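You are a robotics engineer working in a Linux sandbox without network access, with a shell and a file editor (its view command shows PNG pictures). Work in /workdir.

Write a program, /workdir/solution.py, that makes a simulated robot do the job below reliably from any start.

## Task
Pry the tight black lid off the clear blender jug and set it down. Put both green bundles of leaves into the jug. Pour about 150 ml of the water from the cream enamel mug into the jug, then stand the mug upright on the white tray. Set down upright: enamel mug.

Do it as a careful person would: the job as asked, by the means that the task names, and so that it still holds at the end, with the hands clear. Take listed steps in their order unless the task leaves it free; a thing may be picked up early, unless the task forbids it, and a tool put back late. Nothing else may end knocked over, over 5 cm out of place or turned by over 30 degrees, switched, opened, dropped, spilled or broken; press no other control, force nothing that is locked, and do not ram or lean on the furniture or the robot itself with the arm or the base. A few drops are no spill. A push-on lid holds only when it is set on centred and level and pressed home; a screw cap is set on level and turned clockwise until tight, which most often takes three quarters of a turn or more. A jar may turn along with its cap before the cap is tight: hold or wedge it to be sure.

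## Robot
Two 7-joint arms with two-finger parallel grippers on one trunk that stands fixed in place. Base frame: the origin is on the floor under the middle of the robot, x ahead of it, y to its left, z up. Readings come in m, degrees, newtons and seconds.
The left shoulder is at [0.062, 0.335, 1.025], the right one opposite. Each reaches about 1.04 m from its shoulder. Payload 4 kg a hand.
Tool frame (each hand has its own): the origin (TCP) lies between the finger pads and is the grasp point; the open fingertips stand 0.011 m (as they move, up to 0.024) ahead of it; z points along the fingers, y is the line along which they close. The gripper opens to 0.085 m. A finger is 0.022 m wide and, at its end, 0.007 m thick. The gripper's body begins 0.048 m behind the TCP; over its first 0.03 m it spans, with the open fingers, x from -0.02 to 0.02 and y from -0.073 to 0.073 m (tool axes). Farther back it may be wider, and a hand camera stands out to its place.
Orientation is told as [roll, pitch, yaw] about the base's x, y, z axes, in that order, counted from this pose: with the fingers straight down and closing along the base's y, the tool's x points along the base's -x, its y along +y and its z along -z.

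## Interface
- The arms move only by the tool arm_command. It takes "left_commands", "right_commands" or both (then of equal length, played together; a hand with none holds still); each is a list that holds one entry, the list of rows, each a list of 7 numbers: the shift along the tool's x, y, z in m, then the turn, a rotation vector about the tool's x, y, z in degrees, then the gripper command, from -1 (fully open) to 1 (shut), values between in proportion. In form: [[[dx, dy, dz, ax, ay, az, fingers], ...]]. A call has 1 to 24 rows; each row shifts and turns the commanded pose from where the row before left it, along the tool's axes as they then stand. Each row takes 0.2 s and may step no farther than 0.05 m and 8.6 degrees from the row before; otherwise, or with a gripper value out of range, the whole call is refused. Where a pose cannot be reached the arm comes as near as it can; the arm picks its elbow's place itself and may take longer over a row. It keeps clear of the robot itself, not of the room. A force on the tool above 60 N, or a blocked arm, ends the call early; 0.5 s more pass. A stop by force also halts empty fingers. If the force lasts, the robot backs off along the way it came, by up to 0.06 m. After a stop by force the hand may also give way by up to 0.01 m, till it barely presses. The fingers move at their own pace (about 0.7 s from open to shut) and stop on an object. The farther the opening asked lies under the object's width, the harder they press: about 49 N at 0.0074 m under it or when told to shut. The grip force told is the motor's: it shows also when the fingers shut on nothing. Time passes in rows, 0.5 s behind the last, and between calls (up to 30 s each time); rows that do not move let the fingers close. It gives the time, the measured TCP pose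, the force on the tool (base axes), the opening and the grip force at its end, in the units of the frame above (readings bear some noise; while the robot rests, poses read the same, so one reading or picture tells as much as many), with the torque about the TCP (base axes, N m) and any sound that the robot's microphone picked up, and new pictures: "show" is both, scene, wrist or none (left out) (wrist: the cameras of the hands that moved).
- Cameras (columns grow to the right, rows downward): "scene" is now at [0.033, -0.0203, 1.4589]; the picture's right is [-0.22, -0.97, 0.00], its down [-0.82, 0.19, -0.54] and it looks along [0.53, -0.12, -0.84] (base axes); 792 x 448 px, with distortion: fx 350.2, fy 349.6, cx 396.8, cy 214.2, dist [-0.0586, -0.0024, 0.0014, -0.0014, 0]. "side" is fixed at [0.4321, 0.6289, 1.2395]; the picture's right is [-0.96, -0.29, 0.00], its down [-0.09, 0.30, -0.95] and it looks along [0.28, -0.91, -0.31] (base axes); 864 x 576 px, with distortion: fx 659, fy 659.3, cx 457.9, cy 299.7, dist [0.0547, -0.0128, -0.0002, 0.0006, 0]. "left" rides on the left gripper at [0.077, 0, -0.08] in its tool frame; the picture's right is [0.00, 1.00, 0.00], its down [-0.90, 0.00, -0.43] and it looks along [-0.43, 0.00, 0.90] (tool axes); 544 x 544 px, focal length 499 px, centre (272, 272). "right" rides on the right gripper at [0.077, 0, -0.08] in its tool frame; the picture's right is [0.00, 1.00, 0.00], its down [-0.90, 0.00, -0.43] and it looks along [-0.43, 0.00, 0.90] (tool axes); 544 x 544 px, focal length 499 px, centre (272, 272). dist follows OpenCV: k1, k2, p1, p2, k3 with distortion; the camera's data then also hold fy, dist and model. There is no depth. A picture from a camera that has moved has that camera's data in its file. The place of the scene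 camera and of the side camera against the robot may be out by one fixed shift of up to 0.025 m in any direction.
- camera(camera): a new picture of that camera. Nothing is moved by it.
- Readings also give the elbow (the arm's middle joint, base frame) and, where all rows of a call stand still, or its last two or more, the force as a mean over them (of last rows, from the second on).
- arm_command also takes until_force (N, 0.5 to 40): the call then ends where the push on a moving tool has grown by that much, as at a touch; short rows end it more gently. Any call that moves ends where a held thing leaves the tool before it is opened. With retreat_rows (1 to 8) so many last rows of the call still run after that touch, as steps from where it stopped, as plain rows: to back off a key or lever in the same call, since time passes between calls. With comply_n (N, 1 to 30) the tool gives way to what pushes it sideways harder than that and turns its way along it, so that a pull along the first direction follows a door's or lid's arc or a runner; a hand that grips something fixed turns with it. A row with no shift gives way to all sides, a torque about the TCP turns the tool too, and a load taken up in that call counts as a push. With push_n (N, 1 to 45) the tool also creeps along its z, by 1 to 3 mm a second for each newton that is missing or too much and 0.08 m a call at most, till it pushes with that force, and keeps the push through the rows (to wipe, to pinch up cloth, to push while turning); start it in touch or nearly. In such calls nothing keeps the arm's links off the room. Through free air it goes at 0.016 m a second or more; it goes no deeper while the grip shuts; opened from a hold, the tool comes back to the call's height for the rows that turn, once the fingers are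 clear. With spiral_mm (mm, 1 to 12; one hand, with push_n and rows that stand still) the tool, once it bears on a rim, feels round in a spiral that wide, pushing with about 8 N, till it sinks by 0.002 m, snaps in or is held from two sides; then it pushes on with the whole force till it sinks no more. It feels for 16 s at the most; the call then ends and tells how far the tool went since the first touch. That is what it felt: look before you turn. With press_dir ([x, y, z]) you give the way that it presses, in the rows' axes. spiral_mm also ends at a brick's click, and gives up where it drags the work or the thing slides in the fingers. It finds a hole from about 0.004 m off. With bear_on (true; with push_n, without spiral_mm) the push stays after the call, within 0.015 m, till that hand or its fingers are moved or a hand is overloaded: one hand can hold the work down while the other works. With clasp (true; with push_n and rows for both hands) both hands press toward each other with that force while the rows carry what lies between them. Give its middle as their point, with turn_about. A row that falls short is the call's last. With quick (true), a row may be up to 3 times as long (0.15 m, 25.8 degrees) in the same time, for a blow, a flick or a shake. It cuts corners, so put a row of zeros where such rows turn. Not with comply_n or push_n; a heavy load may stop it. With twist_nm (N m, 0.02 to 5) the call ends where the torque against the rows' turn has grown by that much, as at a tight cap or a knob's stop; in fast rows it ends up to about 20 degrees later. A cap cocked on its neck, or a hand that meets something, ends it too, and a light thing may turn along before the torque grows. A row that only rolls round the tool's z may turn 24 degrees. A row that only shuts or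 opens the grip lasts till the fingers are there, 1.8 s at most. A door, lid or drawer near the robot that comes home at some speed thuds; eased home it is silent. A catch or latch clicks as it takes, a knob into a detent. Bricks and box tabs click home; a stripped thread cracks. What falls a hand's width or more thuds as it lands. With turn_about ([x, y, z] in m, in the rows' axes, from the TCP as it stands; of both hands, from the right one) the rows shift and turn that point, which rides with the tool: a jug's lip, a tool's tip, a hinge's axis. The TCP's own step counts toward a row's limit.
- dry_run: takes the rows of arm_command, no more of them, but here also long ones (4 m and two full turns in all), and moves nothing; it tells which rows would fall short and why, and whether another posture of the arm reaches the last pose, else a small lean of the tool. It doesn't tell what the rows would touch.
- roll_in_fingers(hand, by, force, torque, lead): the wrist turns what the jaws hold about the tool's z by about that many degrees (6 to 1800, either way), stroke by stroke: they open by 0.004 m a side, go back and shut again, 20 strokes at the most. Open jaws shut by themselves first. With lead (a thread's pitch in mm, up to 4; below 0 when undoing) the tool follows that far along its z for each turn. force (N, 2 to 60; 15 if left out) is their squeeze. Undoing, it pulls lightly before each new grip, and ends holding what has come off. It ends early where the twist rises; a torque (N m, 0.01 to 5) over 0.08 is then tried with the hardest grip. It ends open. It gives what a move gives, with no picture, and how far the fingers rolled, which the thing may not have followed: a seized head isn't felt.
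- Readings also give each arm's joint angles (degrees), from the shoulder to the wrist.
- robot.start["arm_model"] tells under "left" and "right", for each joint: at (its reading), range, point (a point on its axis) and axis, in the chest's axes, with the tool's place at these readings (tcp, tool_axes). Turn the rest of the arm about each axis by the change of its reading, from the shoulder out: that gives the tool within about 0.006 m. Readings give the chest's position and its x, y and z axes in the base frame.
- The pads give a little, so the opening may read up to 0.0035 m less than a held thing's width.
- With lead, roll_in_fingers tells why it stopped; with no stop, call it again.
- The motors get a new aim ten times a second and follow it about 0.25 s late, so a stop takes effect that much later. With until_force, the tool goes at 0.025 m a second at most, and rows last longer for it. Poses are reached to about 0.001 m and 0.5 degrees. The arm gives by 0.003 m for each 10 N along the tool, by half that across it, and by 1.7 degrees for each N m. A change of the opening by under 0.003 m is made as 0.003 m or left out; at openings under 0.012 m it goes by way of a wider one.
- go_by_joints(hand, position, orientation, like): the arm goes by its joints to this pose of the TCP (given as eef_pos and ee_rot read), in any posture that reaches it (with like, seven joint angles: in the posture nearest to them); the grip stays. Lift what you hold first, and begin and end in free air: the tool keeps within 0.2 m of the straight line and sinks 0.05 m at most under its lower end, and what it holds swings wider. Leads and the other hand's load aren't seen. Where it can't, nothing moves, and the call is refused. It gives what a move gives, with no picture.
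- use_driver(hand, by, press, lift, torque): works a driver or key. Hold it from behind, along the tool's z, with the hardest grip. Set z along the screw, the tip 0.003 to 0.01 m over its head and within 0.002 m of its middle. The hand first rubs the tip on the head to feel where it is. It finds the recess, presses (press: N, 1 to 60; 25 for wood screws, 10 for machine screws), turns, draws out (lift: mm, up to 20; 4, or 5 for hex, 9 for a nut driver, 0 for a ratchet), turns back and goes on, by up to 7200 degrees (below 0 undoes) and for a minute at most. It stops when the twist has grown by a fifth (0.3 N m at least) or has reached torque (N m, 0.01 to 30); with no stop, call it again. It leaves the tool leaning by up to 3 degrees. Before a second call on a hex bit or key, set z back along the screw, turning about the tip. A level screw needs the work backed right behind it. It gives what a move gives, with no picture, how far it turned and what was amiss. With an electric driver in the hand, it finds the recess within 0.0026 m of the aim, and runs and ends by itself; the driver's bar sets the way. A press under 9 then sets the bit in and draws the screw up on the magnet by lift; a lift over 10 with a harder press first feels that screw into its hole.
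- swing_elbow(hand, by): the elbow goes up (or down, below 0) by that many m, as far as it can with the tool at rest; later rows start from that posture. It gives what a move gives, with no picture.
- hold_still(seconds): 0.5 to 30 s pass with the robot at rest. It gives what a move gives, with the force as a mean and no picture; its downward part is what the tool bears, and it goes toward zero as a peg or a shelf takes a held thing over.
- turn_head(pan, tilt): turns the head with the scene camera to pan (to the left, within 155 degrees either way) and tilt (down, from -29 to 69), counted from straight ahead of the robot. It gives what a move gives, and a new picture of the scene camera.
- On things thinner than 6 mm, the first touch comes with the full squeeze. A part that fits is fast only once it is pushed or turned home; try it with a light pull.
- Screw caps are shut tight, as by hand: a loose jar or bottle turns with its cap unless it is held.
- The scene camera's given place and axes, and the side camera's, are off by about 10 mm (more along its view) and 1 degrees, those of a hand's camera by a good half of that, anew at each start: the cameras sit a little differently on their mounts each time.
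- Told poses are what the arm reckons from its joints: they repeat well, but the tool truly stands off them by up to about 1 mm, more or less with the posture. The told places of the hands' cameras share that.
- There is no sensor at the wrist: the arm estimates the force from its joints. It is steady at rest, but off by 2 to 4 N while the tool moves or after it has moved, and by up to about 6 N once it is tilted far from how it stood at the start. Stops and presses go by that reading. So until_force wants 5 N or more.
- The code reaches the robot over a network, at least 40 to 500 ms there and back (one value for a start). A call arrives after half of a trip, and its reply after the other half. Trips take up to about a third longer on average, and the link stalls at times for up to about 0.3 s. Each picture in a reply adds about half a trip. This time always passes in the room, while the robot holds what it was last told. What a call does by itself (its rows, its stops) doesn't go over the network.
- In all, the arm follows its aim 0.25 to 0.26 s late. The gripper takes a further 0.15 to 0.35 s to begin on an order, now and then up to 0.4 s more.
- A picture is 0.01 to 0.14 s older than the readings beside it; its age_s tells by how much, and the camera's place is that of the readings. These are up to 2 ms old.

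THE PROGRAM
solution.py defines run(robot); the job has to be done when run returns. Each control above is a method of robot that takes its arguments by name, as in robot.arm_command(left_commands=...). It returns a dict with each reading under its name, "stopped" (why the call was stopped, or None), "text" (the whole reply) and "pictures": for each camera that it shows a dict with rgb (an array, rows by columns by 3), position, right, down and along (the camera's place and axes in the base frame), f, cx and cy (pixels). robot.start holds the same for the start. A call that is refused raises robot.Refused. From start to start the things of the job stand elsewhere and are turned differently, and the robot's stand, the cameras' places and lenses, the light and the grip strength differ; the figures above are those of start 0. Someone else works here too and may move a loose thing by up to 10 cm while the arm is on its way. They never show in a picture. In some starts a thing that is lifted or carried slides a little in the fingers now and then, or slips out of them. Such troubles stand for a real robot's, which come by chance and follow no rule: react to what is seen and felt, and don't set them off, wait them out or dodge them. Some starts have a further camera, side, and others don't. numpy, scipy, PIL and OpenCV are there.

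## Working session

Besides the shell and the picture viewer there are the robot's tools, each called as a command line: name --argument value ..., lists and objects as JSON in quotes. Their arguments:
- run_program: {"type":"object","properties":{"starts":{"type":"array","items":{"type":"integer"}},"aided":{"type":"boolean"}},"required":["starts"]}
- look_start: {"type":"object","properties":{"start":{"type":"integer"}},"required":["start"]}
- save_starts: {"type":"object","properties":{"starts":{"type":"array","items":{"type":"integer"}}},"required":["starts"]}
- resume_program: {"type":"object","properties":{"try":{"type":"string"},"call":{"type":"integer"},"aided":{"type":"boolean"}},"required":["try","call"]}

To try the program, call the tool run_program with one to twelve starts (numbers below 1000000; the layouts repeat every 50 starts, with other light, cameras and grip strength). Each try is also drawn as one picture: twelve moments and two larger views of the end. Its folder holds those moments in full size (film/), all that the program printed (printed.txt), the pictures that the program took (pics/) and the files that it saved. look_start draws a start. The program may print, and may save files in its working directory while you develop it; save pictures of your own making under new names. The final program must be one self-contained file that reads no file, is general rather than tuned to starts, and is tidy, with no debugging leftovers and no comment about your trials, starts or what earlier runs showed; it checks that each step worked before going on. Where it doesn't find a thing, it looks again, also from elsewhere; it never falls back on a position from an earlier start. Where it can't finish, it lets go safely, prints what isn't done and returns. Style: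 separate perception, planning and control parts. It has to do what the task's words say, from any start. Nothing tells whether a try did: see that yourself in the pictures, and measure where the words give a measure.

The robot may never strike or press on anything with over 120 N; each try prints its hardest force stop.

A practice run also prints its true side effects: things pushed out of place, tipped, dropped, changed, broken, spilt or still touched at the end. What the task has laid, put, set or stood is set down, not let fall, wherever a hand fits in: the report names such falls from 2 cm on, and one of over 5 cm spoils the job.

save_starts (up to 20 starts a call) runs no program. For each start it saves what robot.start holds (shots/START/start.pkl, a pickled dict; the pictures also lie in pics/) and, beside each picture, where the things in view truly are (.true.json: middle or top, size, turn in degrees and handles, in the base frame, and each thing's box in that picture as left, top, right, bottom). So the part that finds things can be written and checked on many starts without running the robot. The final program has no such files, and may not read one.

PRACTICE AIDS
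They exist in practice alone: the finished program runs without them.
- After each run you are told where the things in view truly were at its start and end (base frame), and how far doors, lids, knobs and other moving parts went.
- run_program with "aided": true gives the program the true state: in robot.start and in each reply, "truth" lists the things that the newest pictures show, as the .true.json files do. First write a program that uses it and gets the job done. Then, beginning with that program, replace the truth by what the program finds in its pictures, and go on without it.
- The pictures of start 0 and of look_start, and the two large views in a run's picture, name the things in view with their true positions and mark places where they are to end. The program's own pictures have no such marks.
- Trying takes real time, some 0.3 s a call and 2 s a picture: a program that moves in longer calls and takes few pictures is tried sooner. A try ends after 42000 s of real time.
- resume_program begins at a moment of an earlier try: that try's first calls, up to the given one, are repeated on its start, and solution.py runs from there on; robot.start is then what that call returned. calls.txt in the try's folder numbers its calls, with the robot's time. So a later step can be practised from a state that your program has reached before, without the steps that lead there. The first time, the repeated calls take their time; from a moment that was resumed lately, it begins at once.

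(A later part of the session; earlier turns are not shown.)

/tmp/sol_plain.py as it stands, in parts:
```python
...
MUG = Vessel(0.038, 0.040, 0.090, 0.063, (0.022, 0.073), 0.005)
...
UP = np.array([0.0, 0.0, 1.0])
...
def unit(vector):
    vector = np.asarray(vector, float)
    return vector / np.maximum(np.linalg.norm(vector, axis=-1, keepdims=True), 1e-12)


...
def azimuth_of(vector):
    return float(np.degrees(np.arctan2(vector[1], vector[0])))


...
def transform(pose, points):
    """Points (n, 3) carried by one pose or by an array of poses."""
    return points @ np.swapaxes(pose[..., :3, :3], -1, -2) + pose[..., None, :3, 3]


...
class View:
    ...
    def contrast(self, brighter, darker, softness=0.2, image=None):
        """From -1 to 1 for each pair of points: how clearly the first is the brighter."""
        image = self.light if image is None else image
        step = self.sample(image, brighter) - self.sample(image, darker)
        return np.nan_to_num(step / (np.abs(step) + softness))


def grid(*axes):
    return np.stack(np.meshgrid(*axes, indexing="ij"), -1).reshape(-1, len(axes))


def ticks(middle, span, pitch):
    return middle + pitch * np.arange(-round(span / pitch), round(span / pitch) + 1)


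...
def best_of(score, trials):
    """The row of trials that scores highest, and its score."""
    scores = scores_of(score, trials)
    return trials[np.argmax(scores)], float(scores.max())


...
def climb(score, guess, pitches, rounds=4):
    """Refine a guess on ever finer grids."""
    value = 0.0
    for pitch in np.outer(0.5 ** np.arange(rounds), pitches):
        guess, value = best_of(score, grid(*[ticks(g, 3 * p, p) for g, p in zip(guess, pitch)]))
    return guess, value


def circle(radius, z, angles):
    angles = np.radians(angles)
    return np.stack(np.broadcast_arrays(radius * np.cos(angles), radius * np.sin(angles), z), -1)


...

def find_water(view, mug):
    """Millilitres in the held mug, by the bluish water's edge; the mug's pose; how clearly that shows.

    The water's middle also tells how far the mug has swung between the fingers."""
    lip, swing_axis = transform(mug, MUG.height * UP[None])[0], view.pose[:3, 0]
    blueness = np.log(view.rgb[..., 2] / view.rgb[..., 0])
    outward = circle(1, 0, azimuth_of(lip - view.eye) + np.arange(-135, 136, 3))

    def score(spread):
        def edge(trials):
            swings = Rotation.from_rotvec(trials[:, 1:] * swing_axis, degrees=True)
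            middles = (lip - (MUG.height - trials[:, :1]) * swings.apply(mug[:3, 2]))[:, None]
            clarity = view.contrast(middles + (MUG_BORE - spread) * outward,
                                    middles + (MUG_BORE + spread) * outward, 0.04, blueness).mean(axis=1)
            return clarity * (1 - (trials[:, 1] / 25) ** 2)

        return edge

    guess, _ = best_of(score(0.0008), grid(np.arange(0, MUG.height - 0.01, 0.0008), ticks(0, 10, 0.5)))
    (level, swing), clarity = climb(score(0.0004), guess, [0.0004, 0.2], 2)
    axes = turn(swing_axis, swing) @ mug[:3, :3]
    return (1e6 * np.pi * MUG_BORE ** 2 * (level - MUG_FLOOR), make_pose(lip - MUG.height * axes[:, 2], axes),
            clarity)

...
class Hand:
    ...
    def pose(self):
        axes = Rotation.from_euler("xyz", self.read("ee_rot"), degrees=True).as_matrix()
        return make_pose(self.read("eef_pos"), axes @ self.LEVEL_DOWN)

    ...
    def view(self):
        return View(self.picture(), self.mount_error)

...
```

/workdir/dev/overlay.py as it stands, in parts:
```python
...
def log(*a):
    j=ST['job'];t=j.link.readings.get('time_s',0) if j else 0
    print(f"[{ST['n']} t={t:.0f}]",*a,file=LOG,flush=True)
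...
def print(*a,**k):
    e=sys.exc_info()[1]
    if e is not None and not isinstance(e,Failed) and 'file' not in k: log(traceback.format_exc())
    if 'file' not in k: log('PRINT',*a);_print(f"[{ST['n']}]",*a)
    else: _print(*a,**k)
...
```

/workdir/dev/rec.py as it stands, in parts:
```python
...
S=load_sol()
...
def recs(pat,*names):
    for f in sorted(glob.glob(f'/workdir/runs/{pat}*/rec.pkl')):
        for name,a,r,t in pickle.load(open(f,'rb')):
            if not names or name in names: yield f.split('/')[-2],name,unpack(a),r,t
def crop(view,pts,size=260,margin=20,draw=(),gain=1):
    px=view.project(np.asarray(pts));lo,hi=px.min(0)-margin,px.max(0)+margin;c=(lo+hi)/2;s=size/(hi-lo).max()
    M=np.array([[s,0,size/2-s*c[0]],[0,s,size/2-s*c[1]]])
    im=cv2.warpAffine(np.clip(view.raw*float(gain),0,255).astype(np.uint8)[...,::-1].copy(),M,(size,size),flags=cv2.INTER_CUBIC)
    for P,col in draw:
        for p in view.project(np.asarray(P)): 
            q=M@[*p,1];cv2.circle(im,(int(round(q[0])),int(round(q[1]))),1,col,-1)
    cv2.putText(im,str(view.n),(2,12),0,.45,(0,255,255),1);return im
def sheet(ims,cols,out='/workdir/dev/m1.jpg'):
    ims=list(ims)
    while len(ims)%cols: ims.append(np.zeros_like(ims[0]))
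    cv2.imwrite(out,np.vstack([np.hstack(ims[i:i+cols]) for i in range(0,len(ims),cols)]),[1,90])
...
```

```bash
cd /workdir; cat src/f_ctrl.py; cat src/b_geom.py; cat dev/rec.py dev/sub.py
```

```text
# ======================================================================================
# Control
# ======================================================================================
SOFT_SQUEEZE = 7.5             # newtons; the jaws' least step adds about as much again
SLACK_SQUEEZE = 5.0            # a soft grip that has eased to this is tightened anew


class Link:
    """The robot's calls, its newest readings and the sounds that it has heard."""

    def __init__(self, robot):
        self.robot, self.readings, self.sounds = robot, robot.start, []

    def call(self, name, **arguments):
        try:
            reply = getattr(self.robot, name)(**arguments)
        except self.robot.Refused as refusal:
            raise Refused(f"{name} was refused: {refusal}") from None
        if "left_eef_pos" in reply:
            self.readings = reply
        if reply.get("heard"):
            self.sounds.append(str(reply["heard"]))
        return reply

    def heard(self, sound):
        return any(sound in heard for heard in self.sounds)

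    def wait(self, seconds):
        self.call("hold_still", seconds=seconds)


class Hand:
    """One arm with its gripper and camera. It keeps track of the commanded pose, its aim."""

    LEVEL_DOWN = np.diag([-1.0, 1.0, -1.0])        # the tool's axes at roll = pitch = yaw = 0

    def __init__(self, link, side):
        self.link, self.side = link, side
        self.arm = Arm(link.readings["arm_model"][side], np.array(link.readings["chest position"]))
        self.aim, self.opening = self.pose, FULL_OPENING
        self.mount_error = np.eye(4)
        self.load, self.held = None, None          # what it holds, and that thing's pose in the tool
        self.origin = None                         # the tool's pose when it took that thing
        self.way_out = None                        # where to draw back to from among the things

    def read(self, name):
        return np.array(self.link.readings[f"{self.side}_{name}"], float)

    @property
    def pose(self):
        axes = Rotation.from_euler("xyz", self.read("ee_rot"), degrees=True).as_matrix()
        return make_pose(self.read("eef_pos"), axes @ self.LEVEL_DOWN)

    @property
    def joints(self):
        return self.read("joint angles")

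    @property
    def gap(self):
        return float(self.read("finger_gap"))

    @property
    def squeeze(self):
        return float(self.read("grip_force"))

    @property
    def grips_something(self):
        return self.squeeze > 0.8 and self.gap > 0.002

    def take(self, load, pose):
        self.load, self.held, self.origin = load, np.linalg.inv(self.pose) @ pose, self.pose

    def picture(self):
        return self.link.call("camera", camera=self.side)["pictures"][self.side]

    def view(self):
        return View(self.picture(), self.mount_error)

    def send(self, steps, openings, **options):
        """Play rows of a step and an opening. Returns whether a touch that was asked for ended them."""
        fingers = np.clip(1 - 2 * np.broadcast_to(openings, len(steps)) / FULL_OPENING, -1, 1)
        rows = np.column_stack([steps, fingers]).tolist()
        reply = self.link.call("arm_command", **{f"{self.side}_commands": [rows]}, **options)
        stop = reply["stopped"]
        short = any("out of reach" in key for key in reply)
        if stop or short:
            self.aim = self.pose
        if stop and "left the tool" in stop:
            raise Slipped("it slipped out of the fingers")
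        if short or (stop and "as was asked" not in stop):
            raise Failed(stop or f"the {self.side} arm fell short of a pose")
        return bool(stop)

    def move(self, *keys, step=0.03, turn_step=6.0, **options):
        """Go straight from key pose to key pose; step and turn_step, per row, set the pace."""
        poses = densify(np.array([self.aim, *keys]), step, turn_step)
        changes = np.linalg.inv(poses[:-1]) @ poses[1:]
        steps = np.column_stack([changes[:, :3, 3],
                                 Rotation.from_matrix(changes[:, :3, :3]).as_rotvec(degrees=True)])
        for index in range(0, len(steps), 24):
            self.aim = poses[min(index + 24, len(steps))]
            if self.send(steps[index:index + 24], self.opening, **options):
                return True
        return False

    def settle(self, pose):
        """In free air, take out what the tool stands off this pose."""
        distance, angle = separation(self.pose, pose)
        if distance > 0.0012 or angle > 0.8:
            self.aim = self.pose
            self.move(pose, step=0.01, turn_step=3)
        self.aim = pose

    def set_opening(self, *openings):
        self.opening = openings[-1]
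        self.send(np.zeros((len(openings), 6)), openings)

    def go_by_joints(self, route, pose):
        """Follow a route of postures to a pose."""
        for joints in route[1:-1]:
            self.hop(joints, self.arm.forward(joints)[2])
        self.hop(route[-1], pose)

    def hop(self, joints, pose):
        """Go to a posture; the way is halved while it is long or bent, or the robot refuses it."""
        way = np.linspace(self.joints, joints, 9)
        tools, swing = self.arm.forward(way)[2], np.abs(way[-1] - way[0]).max()
        if swing < 90 and tools[:, 2, 3].min() > tools[[0, -1], 2, 3].min() - 0.03:
            angles = Rotation.from_matrix(pose[:3, :3] @ self.LEVEL_DOWN).as_euler("xyz", degrees=True)
            try:
                stop = self.link.call("go_by_joints", hand=self.side, position=pose[:3, 3].tolist(),
                                      orientation=angles.tolist(), like=joints.tolist())["stopped"]
            except Refused:
                if swing < 20:
                    return self.move(pose)
            else:
                self.aim = self.pose if stop else pose
                if stop:
                    raise (Slipped if "left the tool" in stop else Failed)(stop)
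                return
        self.hop(way[4], tools[4])
        self.hop(joints, pose)

    def feel_way(self, *keys):
        """Move among the things; a touch ends the step."""
        if self.move(*keys, step=0.005, turn_step=2, until_force=9):
            raise Failed(f"the {self.side} hand touched something on its way")

    def shut_on(self, load, pose, width, press=0.012):
        self.set_opening(max(width - press, 0))
        if abs(self.gap - width) > 0.007 or self.squeeze < 10:
            raise Failed(f"the fingers did not close on the {load}")
        self.take(load, pose)

    def close_gently(self, widest, narrowest):
        """Meet a soft thing. The jaws' least step is 3 mm, so finer ones go back and forth."""
        self.set_opening(widest)
        while self.squeeze < 1.2 or self.gap < self.opening + 0.0004:
            if self.opening < narrowest:
                raise Failed("the fingers closed on nothing")
            with suppress(Slipped):
                self.set_opening(self.opening + 0.0032, self.opening - 0.0008)

    def tighten(self, squeeze):
        """Hold a soft thing just firmly enough to carry it."""
        while self.squeeze < squeeze:
            if not self.grips_something:
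                raise Slipped("it is not between the fingers")
            self.set_opening(self.opening - 0.0031)

    def pull_toward(self, pose, limit):
        """Pull on what is held until it gives, or ease off at this force; whether it gave."""
        self.link.sounds.clear()
        seated, resting = self.aim, self.read("ft_force")[2]
        for stage in densify(np.array([seated, pose]), 0.003, 1.5)[1:]:
            self.move(stage, step=0.0015, turn_step=0.75)
            pull = resting - self.read("ft_force")[2]
            if self.link.heard("pop") or (self.pose[2, 3] > seated[2, 3] + 0.02 and pull < 6):
                return True
            if pull > limit:
                break
        self.move(seated, step=0.003, turn_step=1.5)
        return False

    def lower_to_touch(self, drop):
        """Lower a held thing until it rests; it is expected to after this drop."""
        level = self.aim[2, 3] - drop
        if drop > 0.008:
            self.move(shifted(self.aim, (0.006 - drop) * UP), step=0.004, until_force=6)
        for _ in range(4):
            before = self.aim[2, 3]
            if not self.move(shifted(self.aim, -0.03 * UP), step=0.0014, until_force=5):
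                break
            if self.aim[2, 3] < level + 0.002 or self.aim[2, 3] > before - 0.002:
                return
        raise Failed("nothing was felt under the held thing")

    def set_down(self, pose):
        """Lower a held thing to where it rests, a little under this pose of the tool or above it."""
        self.move(shifted(pose, 0.02 * UP), step=0.012)
        self.lower_to_touch(0.02 + PLACING_GAP)

    def let_go(self, opening):
        self.load, self.held = None, None
        with suppress(Slipped):
            self.set_opening(min(opening, FULL_OPENING))

    def draw_back(self):
        way_out, self.way_out = self.way_out, None
        if way_out is not None:
            self.move(way_out, step=0.012, turn_step=3)

# ======================================================================================
# Geometry
# ======================================================================================

def unit(vector):
    vector = np.asarray(vector, float)
    return vector / np.maximum(np.linalg.norm(vector, axis=-1, keepdims=True), 1e-12)


def wrap(angle):
    return (angle + 180.0) % 360.0 - 180.0


def heading(azimuth, dip=0.0):
    """Unit vector at this azimuth, dipping below the horizon by dip."""
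    azimuth, dip = np.radians(azimuth), np.radians(dip)
    return np.array([np.cos(azimuth) * np.cos(dip), np.sin(azimuth) * np.cos(dip), -np.sin(dip)])


def azimuth_of(vector):
    return float(np.degrees(np.arctan2(vector[1], vector[0])))


def at_height(point, z):
    return np.array([point[0], point[1], z])


def distance_2d(a, b):
    return float(np.hypot(a[0] - b[0], a[1] - b[1]))


def turn(axis, angle):
    return Rotation.from_rotvec(unit(axis) * np.radians(angle)).as_matrix()


def make_pose(position, axes=np.eye(3)):
    pose = np.eye(4)
    pose[:3, :3], pose[:3, 3] = axes, position
    return pose


def standing_pose(foot, yaw):
    return make_pose(foot, turn(UP, yaw))


def tool_axes(azimuth, dip):
    """Fingers along heading(azimuth, dip), closing horizontally, the camera on top."""
    along, closing = heading(azimuth, dip), heading(azimuth - 90)
    return np.column_stack([np.cross(closing, along), closing, along])


def shifted(pose, offset):
    return make_pose(pose[:3, 3] + offset, pose[:3, :3])


def backed_off(pose, distance):
    return shifted(pose, -distance * pose[:3, 2])


def transform(pose, points):
    """Points (n, 3) carried by one pose or by an array of poses."""
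    return points @ np.swapaxes(pose[..., :3, :3], -1, -2) + pose[..., None, :3, 3]


def turn_between(a, b):
    """Rotation vectors in radians, in base axes, that take poses a to poses b."""
    change = b[..., :3, :3] @ np.swapaxes(a[..., :3, :3], -1, -2)
    vectors = Rotation.from_matrix(change.reshape(-1, 3, 3)).as_rotvec()
    return vectors.reshape(change.shape[:-1])


def separation(a, b):
    """Distance and angle between poses."""
    return (np.linalg.norm(b[..., :3, 3] - a[..., :3, 3], axis=-1),
            np.degrees(np.linalg.norm(turn_between(a, b), axis=-1)))


def densify(keys, step, turn_step):
    """Evenly spaced poses along paths given by their key poses (..., keys, 4, 4)."""
    poses = [keys[..., 0, :, :]]
    for index in range(1, keys.shape[-3]):
        a, b = keys[..., index - 1, :, :], keys[..., index, :, :]
        distance, angle = separation(a, b)
        count = int(np.ceil(max(np.max(distance) / step, np.max(angle) / turn_step, 1e-6)))
        rotation = Rotation.from_rotvec(turn_between(a, b).reshape(-1, 3) / count).as_matrix()
        rotation = rotation.reshape(a.shape[:-2] + (3, 3))
        for _ in range(count):
            pose = poses[-1].copy()
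            pose[..., :3, :3] = rotation @ pose[..., :3, :3]
            pose[..., :3, 3] += (b[..., :3, 3] - a[..., :3, 3]) / count
            poses.append(pose)
    return np.stack(poses, axis=-3)

import pickle,glob,cv2,numpy as np,sys,importlib.util,warnings
warnings.simplefilter('ignore')
np.set_printoptions(precision=4,suppress=True,linewidth=200)
def load_sol():
    src=''.join(open(f).read() for f in sorted(glob.glob('/workdir/src/[a-z]_*.py')))
    open('/tmp/sol_plain.py','w').write(src)
    sp=importlib.util.spec_from_file_location('sol_plain','/tmp/sol_plain.py');m=importlib.util.module_from_spec(sp);sys.modules['sol_plain']=m;sp.loader.exec_module(m);return m
S=load_sol()
def unpack(v):
    if isinstance(v,tuple) and len(v)==3 and isinstance(v[0],str) and v[0]=='VIEW':
        p,me=v[2];p=dict(p,rgb=cv2.imdecode(p['rgb'],1));w=S.View(p,me);w.n=v[1];w.raw=p['rgb'];return w
    if isinstance(v,str) and v in('JUG','MUG'): return getattr(S,v)
    if isinstance(v,list): return [unpack(x) for x in v]
    return v
def recs(pat,*names):
    for f in sorted(glob.glob(f'/workdir/runs/{pat}*/rec.pkl')):
        for name,a,r,t in pickle.load(open(f,'rb')):
            if not names or name in names: yield f.split('/')[-2],name,unpack(a),r,t
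def crop(view,pts,size=260,margin=20,draw=(),gain=1):
    px=view.project(np.asarray(pts));lo,hi=px.min(0)-margin,px.max(0)+margin;c=(lo+hi)/2;s=size/(hi-lo).max()
    M=np.array([[s,0,size/2-s*c[0]],[0,s,size/2-s*c[1]]])
    im=cv2.warpAffine(np.clip(view.raw*float(gain),0,255).astype(np.uint8)[...,::-1].copy(),M,(size,size),flags=cv2.INTER_CUBIC)
    for P,col in draw:
        for p in view.project(np.asarray(P)): 
            q=M@[*p,1];cv2.circle(im,(int(round(q[0])),int(round(q[1]))),1,col,-1)
    cv2.putText(im,str(view.n),(2,12),0,.45,(0,255,255),1);return im
def sheet(ims,cols,out='/workdir/dev/m1.jpg'):
    ims=list(ims)
    while len(ims)%cols: ims.append(np.zeros_like(ims[0]))
    cv2.imwrite(out,np.vstack([np.hstack(ims[i:i+cols]) for i in range(0,len(ims),cols)]),[1,90])
def axis(t,name='blender jug'):
    v=t[[k for k in t if name in k][0]];d=0.0235 if 'jug' in name else 0.014
    return v[:2]-d*S.heading(v[3])[:2],v[3]
def sub(p,a,b):
    s=open(p).read();assert s.count(a)==1,(p,a,s.count(a));open(p,'w').write(s.replace(a,b))
def cut(p,a,b,new):
    s=open(p).read();i=s.index(a);j=s.index(b,i);open(p,'w').write(s[:i]+new+s[j:])
A,B,C,D,E,F,G,H=['/workdir/src/'+n+'.py' for n in('a_head','b_geom','c_perc','d_plan','e_task','f_ctrl','g_base','h_job')]
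M='/workdir/dev/mock.py'
```

```bash
cd /workdir; cat > dev/wt3.py <<'EOF'
import sys;sys.path.insert(0,'/workdir/dev')
from rec import *
def fw2(view,mug,prior=25,side_span=8,side_prior=15):
    lip=S.transform(mug,S.MUG.height*S.UP[None])[0];ax=view.pose[:3,0];ax2=S.unit(np.cross(S.UP,ax));axes=np.array([ax,ax2])
    bl=np.log(view.rgb[...,2]/view.rgb[...,0]);out=S.circle(1,0,S.azimuth_of(lip-view.eye)+np.arange(-135,136,3))
    def score(spread):
        def edge(tr):
            R=S.Rotation.from_rotvec(tr[:,1:]@axes,degrees=True);mid=(lip-(S.MUG.height-tr[:,:1])*R.apply(mug[:3,2]))[:,None]
            c=view.contrast(mid+(S.MUG_BORE-spread)*out,mid+(S.MUG_BORE+spread)*out,.04,bl).mean(1)
            return c*(1-(tr[:,1]/prior)**2-(tr[:,2]/side_prior)**2)
        return edge
    g,_=S.best_of(score(.0008),S.grid(np.arange(0,.08,.0012),S.ticks(0,14,.7),S.ticks(0,side_span,.7)))
    g,c=S.climb(score(.0004),g,[.0004,.25,.25],2)
    return g,c,lip,axes
ims=[]
for pat in sys.argv[1].split(','):
  for run,name,a,r,t in recs(pat,'find_water'):
    v,mug=a
    g,c,lip,axes=fw2(v,mug)
    print(run,v.n,'old %.0f c %.2f'%(r[0],r[2]),'| new %.0f c %.2f swing %.1f side %.1f'%(4254*(g[0]-.003),c,g[1],g[2]))
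    if len(sys.argv)>2 and str(v.n) in sys.argv[2].split(','):
        R=S.Rotation.from_rotvec(g[1:]@axes,degrees=True);mid=lip-(S.MUG.height-g[0])*R.apply(mug[:3,2])
        rim=S.transform(mug,S.circle(.04,.0885,np.arange(0,360,10)))
        ims.append(crop(v,rim,400,8,[(rim,(0,0,255)),(mid+S.circle(S.MUG_BORE,0,np.arange(0,360,10)),(0,255,0))],1.5))
if ims: sheet(ims,3)
EOF
time python3 dev/wt3.py 046_start50 209,217,225; time python3 dev/wt3.py 046_start5[4789],046_start6
```

```text
046_start50 197 old 199 c 0.78 | new 199 c 0.78 swing 0.5 side -0.1
046_start50 201 old 199 c 0.77 | new 200 c 0.77 swing 0.0 side -0.1
046_start50 209 old 88 c 0.38 | new 59 c 0.64 swing 7.4 side 1.5
046_start50 217 old 88 c 0.35 | new 46 c 0.72 swing 3.9 side 1.8
046_start50 225 old 74 c 0.34 | new 36 c 0.72 swing 2.5 side 1.7
046_start50 260 old 34 c 0.75 | new 35 c 0.75 swing 0.4 side 0.0
046_start54 176 old 191 c 0.76 | new 189 c 0.76 swing 0.3 side 0.1
046_start54 181 old 191 c 0.74 | new 191 c 0.74 swing -0.2 side -0.1
046_start54 189 old 44 c 0.64 | new 45 c 0.66 swing 0.4 side -0.2
046_start57 181 old 198 c 0.57 | new 198 c 0.57 swing 0.1 side 0.0
046_start57 186 old 199 c 0.57 | new 198 c 0.58 swing -0.2 side 0.3
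046_start57 194 old 49 c 0.45 | new 48 c 0.46 swing 0.9 side 0.2
046_start58 199 old 195 c 0.57 | new 195 c 0.57 swing 0.8 side -0.1
046_start58 233 old 183 c 0.61 | new 182 c 0.62 swing 1.6 side 0.2
046_start58 238 old 185 c 0.64 | new 185 c 0.64 swing 0.2 side 0.1
046_start58 246 old 49 c 0.57 | new 48 c 0.57 swing 2.2 side -0.1
046_start59 154 old 195 c 0.62 | new 195 c 0.62 swing -0.4 side -0.1
046_start59 159 old 191 c 0.62 | new 191 c 0.62 swing 0.8 side 0.0
046_start59 167 old 50 c 0.51 | new 49 c 0.51 swing -0.4 side 0.0
046_start60 176 old 200 c 0.60 | new 200 c 0.61 swing -0.4 side 0.1
046_start60 181 old 199 c 0.61 | new 199 c 0.61 swing -0.2 side 0.2
046_start60 189 old 49 c 0.49 | new 50 c 0.50 swing 1.6 side 0.1
046_start61 157 old 198 c 0.62 | new 198 c 0.62 swing 0.2 side 0.0
046_start61 162 old 193 c 0.62 | new 197 c 0.63 swing -0.8 side 0.0
046_start61 170 old 56 c 0.53 | new 57 c 0.53 swing -1.1 side 0.0
046_start62 168 old 197 c 0.58 | new 198 c 0.58 swing -0.6 side 0.0
046_start62 173 old 194 c 0.56 | new 193 c 0.56 swing 1.7 side -0.1
046_start62 181 old 39 c 0.44 | new 39 c 0.44 swing 1.4 side -0.1
046_start63 204 old 201 c 0.54 | new 198 c 0.65 swing -2.1 side 0.9
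046_start63 209 old 194 c 0.65 | new 194 c 0.67 swing -1.3 side -0.3
046_start63 217 old 70 c 0.56 | new 70 c 0.57 swing -0.8 side -0.2
046_start63 224 old 55 c 0.55 | new 54 c 0.56 swing -0.1 side -0.1
046_start64 209 old 201 c 0.63 | new 200 c 0.64 swing 0.6 side 0.2
046_start64 239 old 199 c 0.62 | new 200 c 0.64 swing 0.2 side 0.4
046_start64 243 old 200 c 0.63 | new 200 c 0.64 swing -0.2 side 0.4
046_start64 255 old 52 c 0.54 | new 52 c 0.54 swing -0.9 side 0.1
046_start66 221 old 197 c 0.58 | new 197 c 0.59 swing 0.6 side 0.2
046_start66 225 old 199 c 0.52 | new 204 c 0.52 swing -2.3 side 0.1
046_start66 233 old 50 c 0.43 | new 49 c 0.43 swing -0.1 side 0.0
046_start67 184 old 194 c 0.70 | new 195 c 0.70 swing -0.4 side -0.2
046_start67 189 old 193 c 0.67 | new 193 c 0.67 swing -0.2 side -0.2
046_start67 197 old 48 c 0.61 | new 50 c 0.63 swing 0.1 side -0.2
real	0m4.481s
user	0m3.901s
sys	0m0.896s

real	0m23.291s
user	0m19.900s
sys	0m4.681s
```

```bash
cd /workdir; sed -n '/^class Rod/,/^class Lathe/p;/^def shortfall/,/^def /p;/^def search/,/^def /p' src/d_plan.py; cat src/g_base.py; cat dev/mock.py
```

```text
class Rod:
    start: np.ndarray
    end: np.ndarray
    radius: float

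    def distance(self, points):
        span = np.subtract(self.end, self.start)
        offset = points - self.start
        offset = offset - np.clip(offset @ span / (span @ span), 0, 1)[:, None] * span
        return np.sqrt(np.einsum("ij,ij->i", offset, offset)) - self.radius


@dataclass
class Lathe:
def shortfall(value, wanted):
    return np.clip(1 - value / wanted, 0, None)


def search(arm, joints, options, balls, solids, from_here=False):
def search(arm, joints, options, balls, solids, from_here=False):
    """Yield the options that can be followed without a collision, as plans, good ones first.

    Each option begins in a posture of its own, or with from_here in the given one."""
    def within_reach(option):
        wrists = np.array([key[:3, 3] - Arm.HAND * key[:3, 2] for key in option.keys[from_here:]])
        return np.linalg.norm(wrists - arm.shoulder, axis=-1).max() < Arm.WRIST_REACH

    options = sorted(filter(within_reach, options), key=lambda option: option.cost)
    for index in range(0, len(options), 100):
        yield from try_options(arm, joints, options[index:index + 100], balls, solids, from_here)


def least_room(rooms, from_here):


class Workspace:
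    """The two hands and the world's model: going places and finding things."""

    def __init__(self, robot):
        self.link = Link(robot)
        self.left, self.right = Hand(self.link, "left"), Hand(self.link, "right")
        self.world = World()
        self.random = np.random.default_rng(0)
        self.setbacks = 0              # failed tries at the present step
        self.watch = None              # a hand with its camera on the jug, its pose and what it saw

    # ---- going places ----

    def other(self, hand):
        return self.left if hand is self.right else self.right

    def other_arm(self, hand):
        other = self.other(hand)
        return other.arm.solids(other.joints, other.gap)

    def balls(self, hand):
        """The hand as it is, with what it holds."""
        load = {"lid": LID_BALLS, "mug": MUG_BALLS, "bundle": BUNDLE_BALLS}.get(hand.load)
        return np.vstack([hand_balls(hand.gap)] + ([] if load is None else [carried(load, hand.held)]))

    def travel(self, hand, plans, what):
        """Go through free air to the start of the first plan that has a way there.

        After a setback, the plans that would come first are put last, so that it isn't repeated."""
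        hand.draw_back()
        solids = self.world.solids() + BODY + self.other_arm(hand)
        put_last = list(itertools.islice(plans, 2 * self.setbacks))
        for plan in itertools.chain(itertools.islice(plans, 6), put_last):
            route = find_route(hand.arm, hand.joints, plan.first, self.balls(hand), solids, self.random)
            if route:
                hand.go_by_joints(route, plan.keys[0])
                return plan
        raise NoWay(f"the {hand.side} arm has no way to {what}")

    def make_way(self, hand, planner, what, from_here=False):
        """Choose a plan and, unless it starts from here, go to its start.

        The planner is given the other arm's solids. If none of its plans will do, that arm makes room."""
        while True:
            with suppress(NoWay):
                plans = iter(planner(self.other_arm(hand)))
                plan = first(plans) if from_here else self.travel(hand, plans, what)
                if plan:
                    return plan
            if self.other(hand).load or not self.park(self.other(hand)):
                raise NoWay(f"the {hand.side} arm has no way to {what}")

    def reach(self, hand, options, what, without=(), from_here=False):
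        def planner(others):
            return search(hand.arm, hand.joints, options, self.balls(hand),
                          self.world.solids(*without) + BODY + others, from_here)

        return self.make_way(hand, planner, what, from_here)

    def park(self, hand):
        """Take the hand out to its side, where its camera sees only the floor; whether it moved."""
        side = 1 if hand is self.left else -1
        pose = make_pose([0.24, 0.9 * side, 1.08], tool_axes(72 * side, 45))
        away = separation(hand.pose, pose)[0] > 0.02
        if away:
            self.travel(hand, search(hand.arm, hand.joints, [Option([pose])], self.balls(hand), BODY), "rest")
        return away

    def stand_aside(self, hand):
        """Take a free hand that is near the jug back to in front of its shoulder."""
        side = 1 if hand is self.left else -1
        if not hand.load and distance_2d(hand.pose[:3, 3], self.world.jug[:3, 3]) < 0.35:
            self.reach(hand, [Option([make_pose([0.42, y * side, 1.12], tool_axes(azimuth * side, 50))], -y)
                              for y in (0.25, 0.4) for azimuth in (-45, -15, 15)], "a place to wait")

    def calibrate(self, hand):
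        self.park(hand)
        shots = []
        for opening in (0.025, 0.06, FULL_OPENING):
            hand.set_opening(opening)
            shots.append((hand.picture(), hand.pose, hand.gap))
        hand.mount_error = fit_mount_error(shots)

    # ---- finding things ----

    def look(self, hand, target, distances, dips, azimuth=None):
        hand.draw_back()
        if not hand.load and hand.opening < FULL_OPENING:
            hand.set_opening(FULL_OPENING)
        self.reach(hand, look_options(target, distances, dips, azimuth), "a place to look from")
        return hand.view()

    def overview(self, pan=-5):
        """The head's view of the whole counter, with free hands out of the way."""
        for hand in (self.left, self.right):
            if not hand.load:
                self.park(hand)
        return View(self.link.call("turn_head", pan=pan, tilt=42)["pictures"]["scene"])

    def locate(self, name, near, spot, inspect):
        """Inspect the place where a thing should be; failing that, spot it anew from the head."""
        for pan, dips in ((-5, (85, 75, 65, 55)), (8, (70, 60, 80, 50)), (-18, (55, 45, 65))):
            for fresh in ([False, True] if near is not None else [True]):
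                near = spot(self.overview(pan)) if fresh else near
                with suppress(NoWay):
                    found = None if near is None else inspect(near, dips)
                    if found is not None:
                        return found
            near = None
        raise Missing(f"the {name} was not found")

    @property
    def counter(self):
        """The middle of the counter's free part, and its half size."""
        return (self.world.front + 0.22, self.world.oven_side + 0.55), (0.21, 0.58)

    def with_handle(self, hand, vessel, view, foot, known):
        """A vessel's pose; known is its last one, if any.

        One that is new or has moved is looked at from more sides until its handle is clear."""
        sightings = [(view, foot)]
        yaw, lead = find_handle(vessel, sightings)
        if known is not None and distance_2d(foot, known[:3, 3]) < 0.012:
            last = azimuth_of(known[:3, 0])
            return standing_pose(foot, yaw if lead > 0.35 and abs(wrap(yaw - last)) < 25 else last)
        for azimuth in (0, -45, 45):
            if lead < 0.35:
                middle = foot + 0.7 * vessel.height * UP
                sightings.append((self.look(hand, middle, (0.36, 0.42), (50, 60), azimuth), foot))
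                yaw, lead = find_handle(vessel, sightings)
        if lead > 0.2:
            return standing_pose(foot, yaw)
        return None if known is None else make_pose(foot, known[:3, :3])

    def locate_room(self):
        """The counter, the oven and the wooden box, and roughly where all the rest is."""
        world, view = self.world, self.overview()
        world.front = find_counter_front(view)
        oven_side = find_oven_side(view, world.front, -0.55, 0.25)
        world.oven_side = oven_side + 0.05
        middle, half = self.counter
        tray, _ = find_tray(view, middle, half)
        box, _ = find_box(view, (middle[0], 0.4), (0.15, 0.3))
        world.mug = make_pose(at_height(spot_mug(view, middle, half)[0], COUNTER_Z))
        world.jug = make_pose(at_height(self.spot_jug(view), COUNTER_Z))
        world.tray = standing_pose(at_height(tray, TRAY_FLOOR_Z), tray[2])
        world.bundles = self.sight_bundles(view, middle, half)

        corner = np.array([world.front + 0.25, world.oven_side + 0.2, COUNTER_Z])
        world.front = find_counter_front(self.look(self.right, corner, (0.58, 0.64), (55, 60), -15))
        rear_edge = np.array([world.front + OVEN_BACK, oven_side, 0.96])
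        view = self.look(self.right, rear_edge, (0.6, 0.66), (25, 30), -25)
        world.oven_side = find_oven_side(view, world.front, oven_side, 0.08)
        view = self.look(self.left, at_height(box, BOX_TOP_Z), (0.45, 0.5), (70, 60, 50))
        box, _ = find_box(view, box, (0.06, 0.06))
        world.box = standing_pose(at_height(box, COUNTER_Z), box[2])

    def sight_tray(self, view, near):
        place, clarity = find_tray(view, near, (0.12, 0.12))
        return standing_pose(at_height(place, TRAY_FLOOR_Z), place[2]) if clarity > 0.3 else None

    def locate_tray(self):
        def inspect(near, dips):
            view = self.look(self.left, at_height(near, COUNTER_Z), (0.52, 0.58, 0.46), np.array(dips) - 10)
            return self.sight_tray(view, near)

        self.world.tray = self.locate("tray", self.world.tray[:3, 3],
                                      lambda view: find_tray(view, *self.counter)[0], inspect)

    def spot_jug(self, view):
        middle, half = self.counter
        if self.world.lid_on:
            return find_lid(view, at_height(middle, COUNTER_Z + JUG.height), half)[0]
        return find_rim(view, JUG, at_height(middle, COUNTER_Z), half)[0]

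    def sight_jug(self, view, near, span, partly_hidden=False):
        """The jug's foot if it shows clearly in this view, else None."""
        if self.world.lid_on:
            place, clarity = find_lid(view, near + JUG.height * UP, (span, span))
            return self.world.on_surface(place) if clarity > CLEAR_LID else None
        place, clarity = find_rim(view, JUG, near, (span, span))
        return self.world.on_surface(place) if clarity > (0.18 if partly_hidden else 0.28) else None

    def locate_jug(self):
        """Find the jug from above; returns the view that shows it."""
        world, known = self.world, self.world.jug if self.world.surveyed else None

        def inspect(near, dips):
            near = world.on_surface(near)
            world.jug = make_pose(near, world.jug[:3, :3])
            view = self.look(self.right, near + (JUG.height + 0.015) * UP, (0.27, 0.23, 0.32), dips)
            foot = self.sight_jug(view, near, 0.12)
            if foot is None:
                return None
            world.jug = make_pose(foot, world.jug[:3, :3])
            pose = self.with_handle(self.right, JUG, view, foot, known)
            return None if pose is None else (pose, view)

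        world.jug, view = self.locate("jug", world.jug[:3, 3], self.spot_jug, inspect)
        world.surveyed = True
        return view

    @property
    def watcher(self):
        """The hand that still has its camera on the open jug, if any."""
        if self.watch and separation(self.watch[0].pose, self.watch[1])[0] < 0.005:
            return self.watch[0]
        return None

    def look_at_mouth(self, hand, azimuths):
        """A slanting view that shows the open jug where it should be, and its foot in that view."""
        near = self.world.jug[:3, 3]
        for azimuth in azimuths:
            view = self.look(hand, near + JUG.height * UP, (0.36, 0.42, 0.3), (45, 55, 65), azimuth)
            foot = self.sight_jug(view, near, 0.03, partly_hidden=not self.world.bundles)
            if foot is not None and distance_2d(foot, near) < 0.012:
                return view, foot
        raise Failed("the open jug does not show from the side")

    def watch_jug(self, hand):
        """Find the open jug and the leaves in it, and leave this hand's camera on it."""
        if self.watcher is hand:
            return
        self.stand_aside(self.left)
        views = [self.locate_jug()]
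        if hand is self.left:
            self.stand_aside(self.right)
        elif not self.world.bundles:
            views.append(self.look_at_mouth(hand, (-45, -15))[0])
        view, foot = self.look_at_mouth(hand, (45, 15, 75) if hand is self.right else (-45, -15, -75))
        self.world.leaves = find_leaves([*views, view], self.world.jug)
        self.watch = hand, hand.pose, foot

    def locate_lid(self):
        """Find the loose lid, on the jug's rim or lower down."""
        world = self.world

        def inspect(near, dips):
            for level in (world.seated_lid[:3, 3], world.on_surface(near)):
                view = self.look(self.right, level + LID_HEIGHT * UP, (0.32, 0.27, 0.38), dips)
                place, clarity = find_lid(view, level, (0.06, 0.06) if level[2] > 0.9 else (0.16, 0.16))
                if clarity > CLEAR_LID:
                    return make_pose(place if level[2] > 0.9 else world.on_surface(place))
            return None

        def spot(view):
            return find_lid(view, at_height(self.counter[0], COUNTER_Z), self.counter[1])[0]

        world.lid = self.locate("lid", world.lid[:3, 3], spot, inspect)

    def locate_mug(self):
        world, known = self.world, self.world.mug if self.world.surveyed else None

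        def inspect(near, dips):
            near = world.on_surface(near)
            world.mug = make_pose(near, world.mug[:3, :3])
            view = self.look(self.left, near + MUG.height * UP, (0.26, 0.22, 0.32), dips)
            foot, clarity = find_rim(view, MUG, near, (0.12, 0.12))
            return self.with_handle(self.left, MUG, view, foot, known) if clarity > 0.45 else None

        world.mug = self.locate("mug", world.mug[:3, 3], lambda view: spot_mug(view, *self.counter)[0], inspect)

    def sight_bundles(self, view, near, half):
        """The poses of the bundles that lie about; what shows through the jug doesn't count."""
        height = self.world.on_surface(near)[2] + BUNDLE_R
        places = find_bundles(view, at_height(near, height), half, self.world.jug)
        return [standing_pose(self.world.on_surface(place) + BUNDLE_R * UP, place[2]) for place in places]

    def nearest_hand(self, point):
        return self.left if point[1] > -0.12 else self.right

    def locate_bundles(self):
        """Look where the bundles should be, then from the head, then all along the counter."""
        world = self.world

        def middle_of(poses):
            close = [pose[:3, 3] for pose in poses if distance_2d(pose[:3, 3], poses[0][:3, 3]) < 0.12]
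            return np.mean(close, axis=0) if close else None

        def inspect(near, dips):
            view = self.look(self.nearest_hand(near), near, (0.3, 0.26, 0.36), dips)
            return self.sight_bundles(view, near, (0.2, 0.2)) or None

        def sweep():
            for y, azimuth in itertools.product(world.jug[1, 3] + np.array([0, 0.3, -0.2, 0.6]), (-45, 45)):
                spot = np.array([world.front + 0.25, max(y, world.oven_side + 0.15), COUNTER_Z])
                with suppress(NoWay):
                    view = self.look(self.nearest_hand(spot), spot, (0.5, 0.56), (70, 60, 50), azimuth)
                    near = middle_of(self.sight_bundles(view, spot, (0.25, 0.3)))
                    if near is not None:
                        return inspect(near, (85, 75, 65, 55)) or self.sight_bundles(view, near, (0.2, 0.2))
            raise Missing("no bundle was found")

        try:
            world.bundles = self.locate("bundle", middle_of(world.bundles),
                                        lambda view: middle_of(self.sight_bundles(view, *self.counter)), inspect)
        except Missing:
            world.bundles = sweep()
import os;os.environ['OMP_NUM_THREADS']=os.environ['OPENBLAS_NUM_THREADS']='1'
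import pickle,sys,time,copy,numpy as np,traceback
sys.path.insert(0,'/workdir/dev')
from rec import S
from scipy.spatial.transform import Rotation as R
LAY=pickle.load(open('/workdir/dev/layouts.pkl','rb'))
def variant(n):
    L=copy.deepcopy(LAY[n%30])
    if n<30: return L
    r=np.random.default_rng(n)
    for _ in range(200):
        M=copy.deepcopy(L);f=M['front']
        M['jug']=(r.uniform(f+.06,f+.28),max(L['jug'][1]+r.uniform(-.04,.04),M['side']+.075),r.uniform(-180,180))
        M['mug']=(r.uniform(f+.04,f+.33),L['mug'][1]+r.uniform(-.04,.04),r.choice([0,r.uniform(-180,180)]))
        t=np.array(L['tray']);d=np.array([r.uniform(f+.14,f+.28)-t[0],r.uniform(-.04,.04),r.uniform(-12,12)+r.choice([0,180])]);M['tray']=tuple(t+d)
        T=S.turn(S.UP,d[2])[:2,:2];M['bundles']=[(*(t[:2]+d[:2]+T@(np.array(b[:2])-t[:2])),b[2]+d[2]) for b in L['bundles']]
        w=S.World();fill(w,M)
        ok=S.clearance_along(w.jug[None],S.JUG_BALLS+[0,0,.001,0],w.solids('jug','counter'))>0.004 and w.inside_tray(w.jug[:3,3])<-.05 and w.inside_tray(w.mug[:3,3])<-.05 and S.clearance_along(w.mug[None],S.MUG_BALLS,w.solids('mug','counter'))>0.006
        if ok and all(f+.03<b[0]<f+.39 for b in M['bundles']): return M
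    return L
def fill(w,L):
    sp=lambda v,z:S.standing_pose(np.array([v[0],v[1],z]),v[2] if len(v)>2 else 0)
    w.front,w.oven_side=L['front'],L['side'];w.jug=sp(L['jug'],.76);w.mug=sp(L['mug'],.76);w.tray=sp(L['tray'],.764);w.box=sp(L['box'],.76)
    w.bundles=[sp(b,.785) for b in L['bundles']];w.surveyed=True
class Robot:
    class Refused(Exception): pass
    def __init__(s,L):
        s.start=dict(L['start']);s.r=dict(s.start);s.arm={k:S.Arm(s.r['arm_model'][k],np.array(s.r['chest position'])) for k in('left','right')}
        s.q={k:np.array(s.r[k+'_joint angles'],float) for k in s.arm};s.T=0;s.calls=0
        for k in s.arm: s.put(k,s.arm[k].forward(s.q[k])[2])
        s.start=dict(s.r)
    def put(s,k,P):
        s.r[k+'_eef_pos']=P[:3,3].copy();s.r[k+'_ee_rot']=R.from_matrix(P[:3,:3]@S.Hand.LEVEL_DOWN).as_euler('xyz',degrees=True);s.r[k+'_joint angles']=s.q[k].copy();setattr(s,k,P)
    def reply(s,**k): s.calls+=1;return dict(s.r,stopped=None,pictures={'left':0,'right':0,'scene':0},**k)
    def arm_command(s,left_commands=None,right_commands=None,**o):
        k='left' if left_commands else 'right';P=getattr(s,k);bad={}
        for row in (left_commands or right_commands)[0]:
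            assert np.linalg.norm(row[:3])<=.05 and np.linalg.norm(row[3:6])<=8.6
            P=P@S.make_pose(row[:3],R.from_rotvec(row[3:6],degrees=True).as_matrix());s.T+=.2
            if np.any(row[:6]):
                s.q[k],e=s.arm[k].converge(s.q[k],P,4)
                if e>.003 or s.arm[k].slack(s.q[k])<-3: bad={'out of reach':1}
        s.r[k+'_finger_gap']=max((1-row[6])/2*.085,s.r.get(k+'_width',0));s.r[k+'_grip_force']=10*(s.r[k+'_finger_gap']>(1-row[6])/2*.085+1e-6);s.put(k,P);s.T+=.7;return s.reply(**bad)
    def go_by_joints(s,hand,position,orientation,like):
        P=S.make_pose(position,R.from_euler('xyz',orientation,degrees=True).as_matrix()@S.Hand.LEVEL_DOWN)
        q,e=s.arm[hand].converge(np.array(like),P,4);s.T+=1+np.abs(q-s.q[hand]).max()/25;s.q[hand]=q;s.put(hand,P);return s.reply()
    def camera(s,camera): return s.reply()
    def turn_head(s,**k): return s.reply()
    def hold_still(s,seconds): s.T+=seconds;return s.reply()
G={}
S.View=lambda *a:None
S.Job.calibrate=lambda s,h:s.park(h)
def locate_room(s):
    s.overview();w=s.world;fill(w,G['L']);w.surveyed=False
    s.look(s.right,np.array([w.front+.25,w.oven_side+.2,.76]),(0.58,0.64),(55,60),-15);s.look(s.right,np.array([w.front+.44,w.oven_side,.96]),(.6,.66),(25,30),-25);s.look(s.left,S.at_height(w.box[:3,3],.83),(0.45,0.5),(70,60,50))
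S.Job.locate_room=locate_room
S.Job.sight_jug=lambda s,v,near,span,**k:near
S.Job.sight_tray=lambda s,v,near:s.world.tray
S.Job.sight_bundles=lambda s,v,near,half:list(s.world.bundles)
S.find_handle=lambda ves,si:(S.azimuth_of((G['job'].world.jug if ves is S.JUG else G['job'].world.mug)[:3,0]),1)
S.find_rim=lambda v,ves,near,span:(near,1)
S.find_lid=lambda v,near,span:(near,1)
S.fit_held_mug=lambda v,e:(e,1)
S.find_water=lambda v,m:(G["ml"],m,1)
def leaves(a,jug):
    out=[np.zeros((0,3))]
    for p in G['in']:
        g=S.grid(S.ticks(p[0],.02,.004),S.ticks(p[1],.02,.004),S.ticks(.14,.036,.004));out.append(g[np.hypot(g[:,0]-p[0],g[:,1]-p[1])<.022])
    if len(G['in'])>1:
        r=np.random.default_rng(G['n']);c=S.circle(r.uniform(.015,.036),0,r.uniform(0,360));top=r.choice([0,.02,.035,.05])
        g=S.grid(S.ticks(c[0],.02,.004),S.ticks(c[1],.02,.004),np.arange(.173,.185+top,.004));out.append(g[S.Rod(c,c+(.165+top)*S.UP,.021).distance(g)<0])
        if 'out' not in G: G['out']=1;G['log'].append('out%.0f'%(1000*top))
    return np.vstack(out)
S.find_leaves=leaves
def grip(h,width):
    h.link.robot.r[h.side+'_width']=width;h.set_opening(max(width-.004,0))
S.Hand.shut_on=lambda h,load,pose,width,press=0:(grip(h,max(width,.006)),h.take(load,pose))
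S.Hand.close_gently=lambda h,*a:grip(h,.04)
S.Hand.pull_toward=lambda h,p,l:(h.move(S.densify(np.array([h.aim,p]),.003,1.5)[5]),True)[1]
S.Hand.lower_to_touch=lambda h,d:h.move(S.shifted(h.aim,-d*S.UP))
_lg=S.Hand.let_go
def let_go(h,o):
    w=G['job'].world
    if h.load=='bundle' and h.pose[2,3]>.88: G['in'].append((np.linalg.inv(w.jug)@h.pose@h.held)[:3,3]);G['log'].append('top%.0f'%(1000*(G['in'][-1][2]+.075-.185)))
    h.link.robot.r[h.side+'_width']=0;_lg(h,o)
S.Hand.let_go=let_go
_tm=S.Job.tip_mug
def tip(s,pour,amount,tilt):
    _tm(s,pour,amount,tilt);G['ml']=S.water_kept(tilt-2)
    if 'pour' not in G: G['pour']=1;G['log'].append('mug dip%.0f q1=%.0f'%(np.degrees(np.arccos(s.left.held[0,2])),s.left.joints[0]));G['log'].append('pour lip%.0f h%.0f'%(S.wrap(pour.azimuth-S.azimuth_of(np.cross(S.UP,s.left.pose[:3,1]))),1000*(pour.point[2]-s.world.jug[2,3]-.185)))
S.Job.tip_mug=tip
_cj=S.Job.carry_jug
def cj(s,t):
    a=s.world.jug;_cj(s,t);b=s.world.jug;G['log'].append('carry(%.2f,%.2f%s %.2f/%.0f)'%(b[0,3],b[1,3],' TRAY'*bool(b[2,3]>.761),*S.separation(a,b)))
S.Job.carry_jug=cj
_tb=S.Job.take_bundle
def tb(s,h):
    _tb(s,h);o=h.origin;G['log'].append('%s dip%.0f%s roll%.0f'%(h.side[0],np.degrees(np.arccos(h.held[2,0])),'f'*bool(o[2,0]<-.05),np.degrees(np.arcsin(abs(o[2,1])))))
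S.Job.take_bundle=tb
_ji=S.Job.__init__
def ji(s,r): _ji(s,r);G['job']=s
S.Job.__init__=ji
S.print=lambda *a:G['log'].append('<'+' '.join(map(str,a))+'>') if not a[0].startswith(('Poured','All')) else 0
_at=S.Job.attempt
S.Job.attempt=lambda s,step,tries=1:_at(s,step,1)
def one(n):
    G.clear();G.update(n=n,L=variant(n),log=[],ml=178+(n*37)%35,**{'in':[]});r=Robot(G['L']);t=time.process_time()
    try: S.run(r)
    except Exception: G['log'].append(traceback.format_exc()[-600:])
    w=G['job'].world
    if w.lid is not None and w.lid[2,3]>.761: G['log'].append('LIDONTRAY')
    return f"{n} T{r.T:.0f} cpu{time.process_time()-t:.0f} "+' '.join(G['log'])
if __name__=='__main__':
    from multiprocessing import Pool
    ns=eval(sys.argv[1])
    with Pool(int(os.environ.get("P",2))) as p:
        for line in p.imap(one,ns): print(line.replace('0.','.'),flush=True)
```

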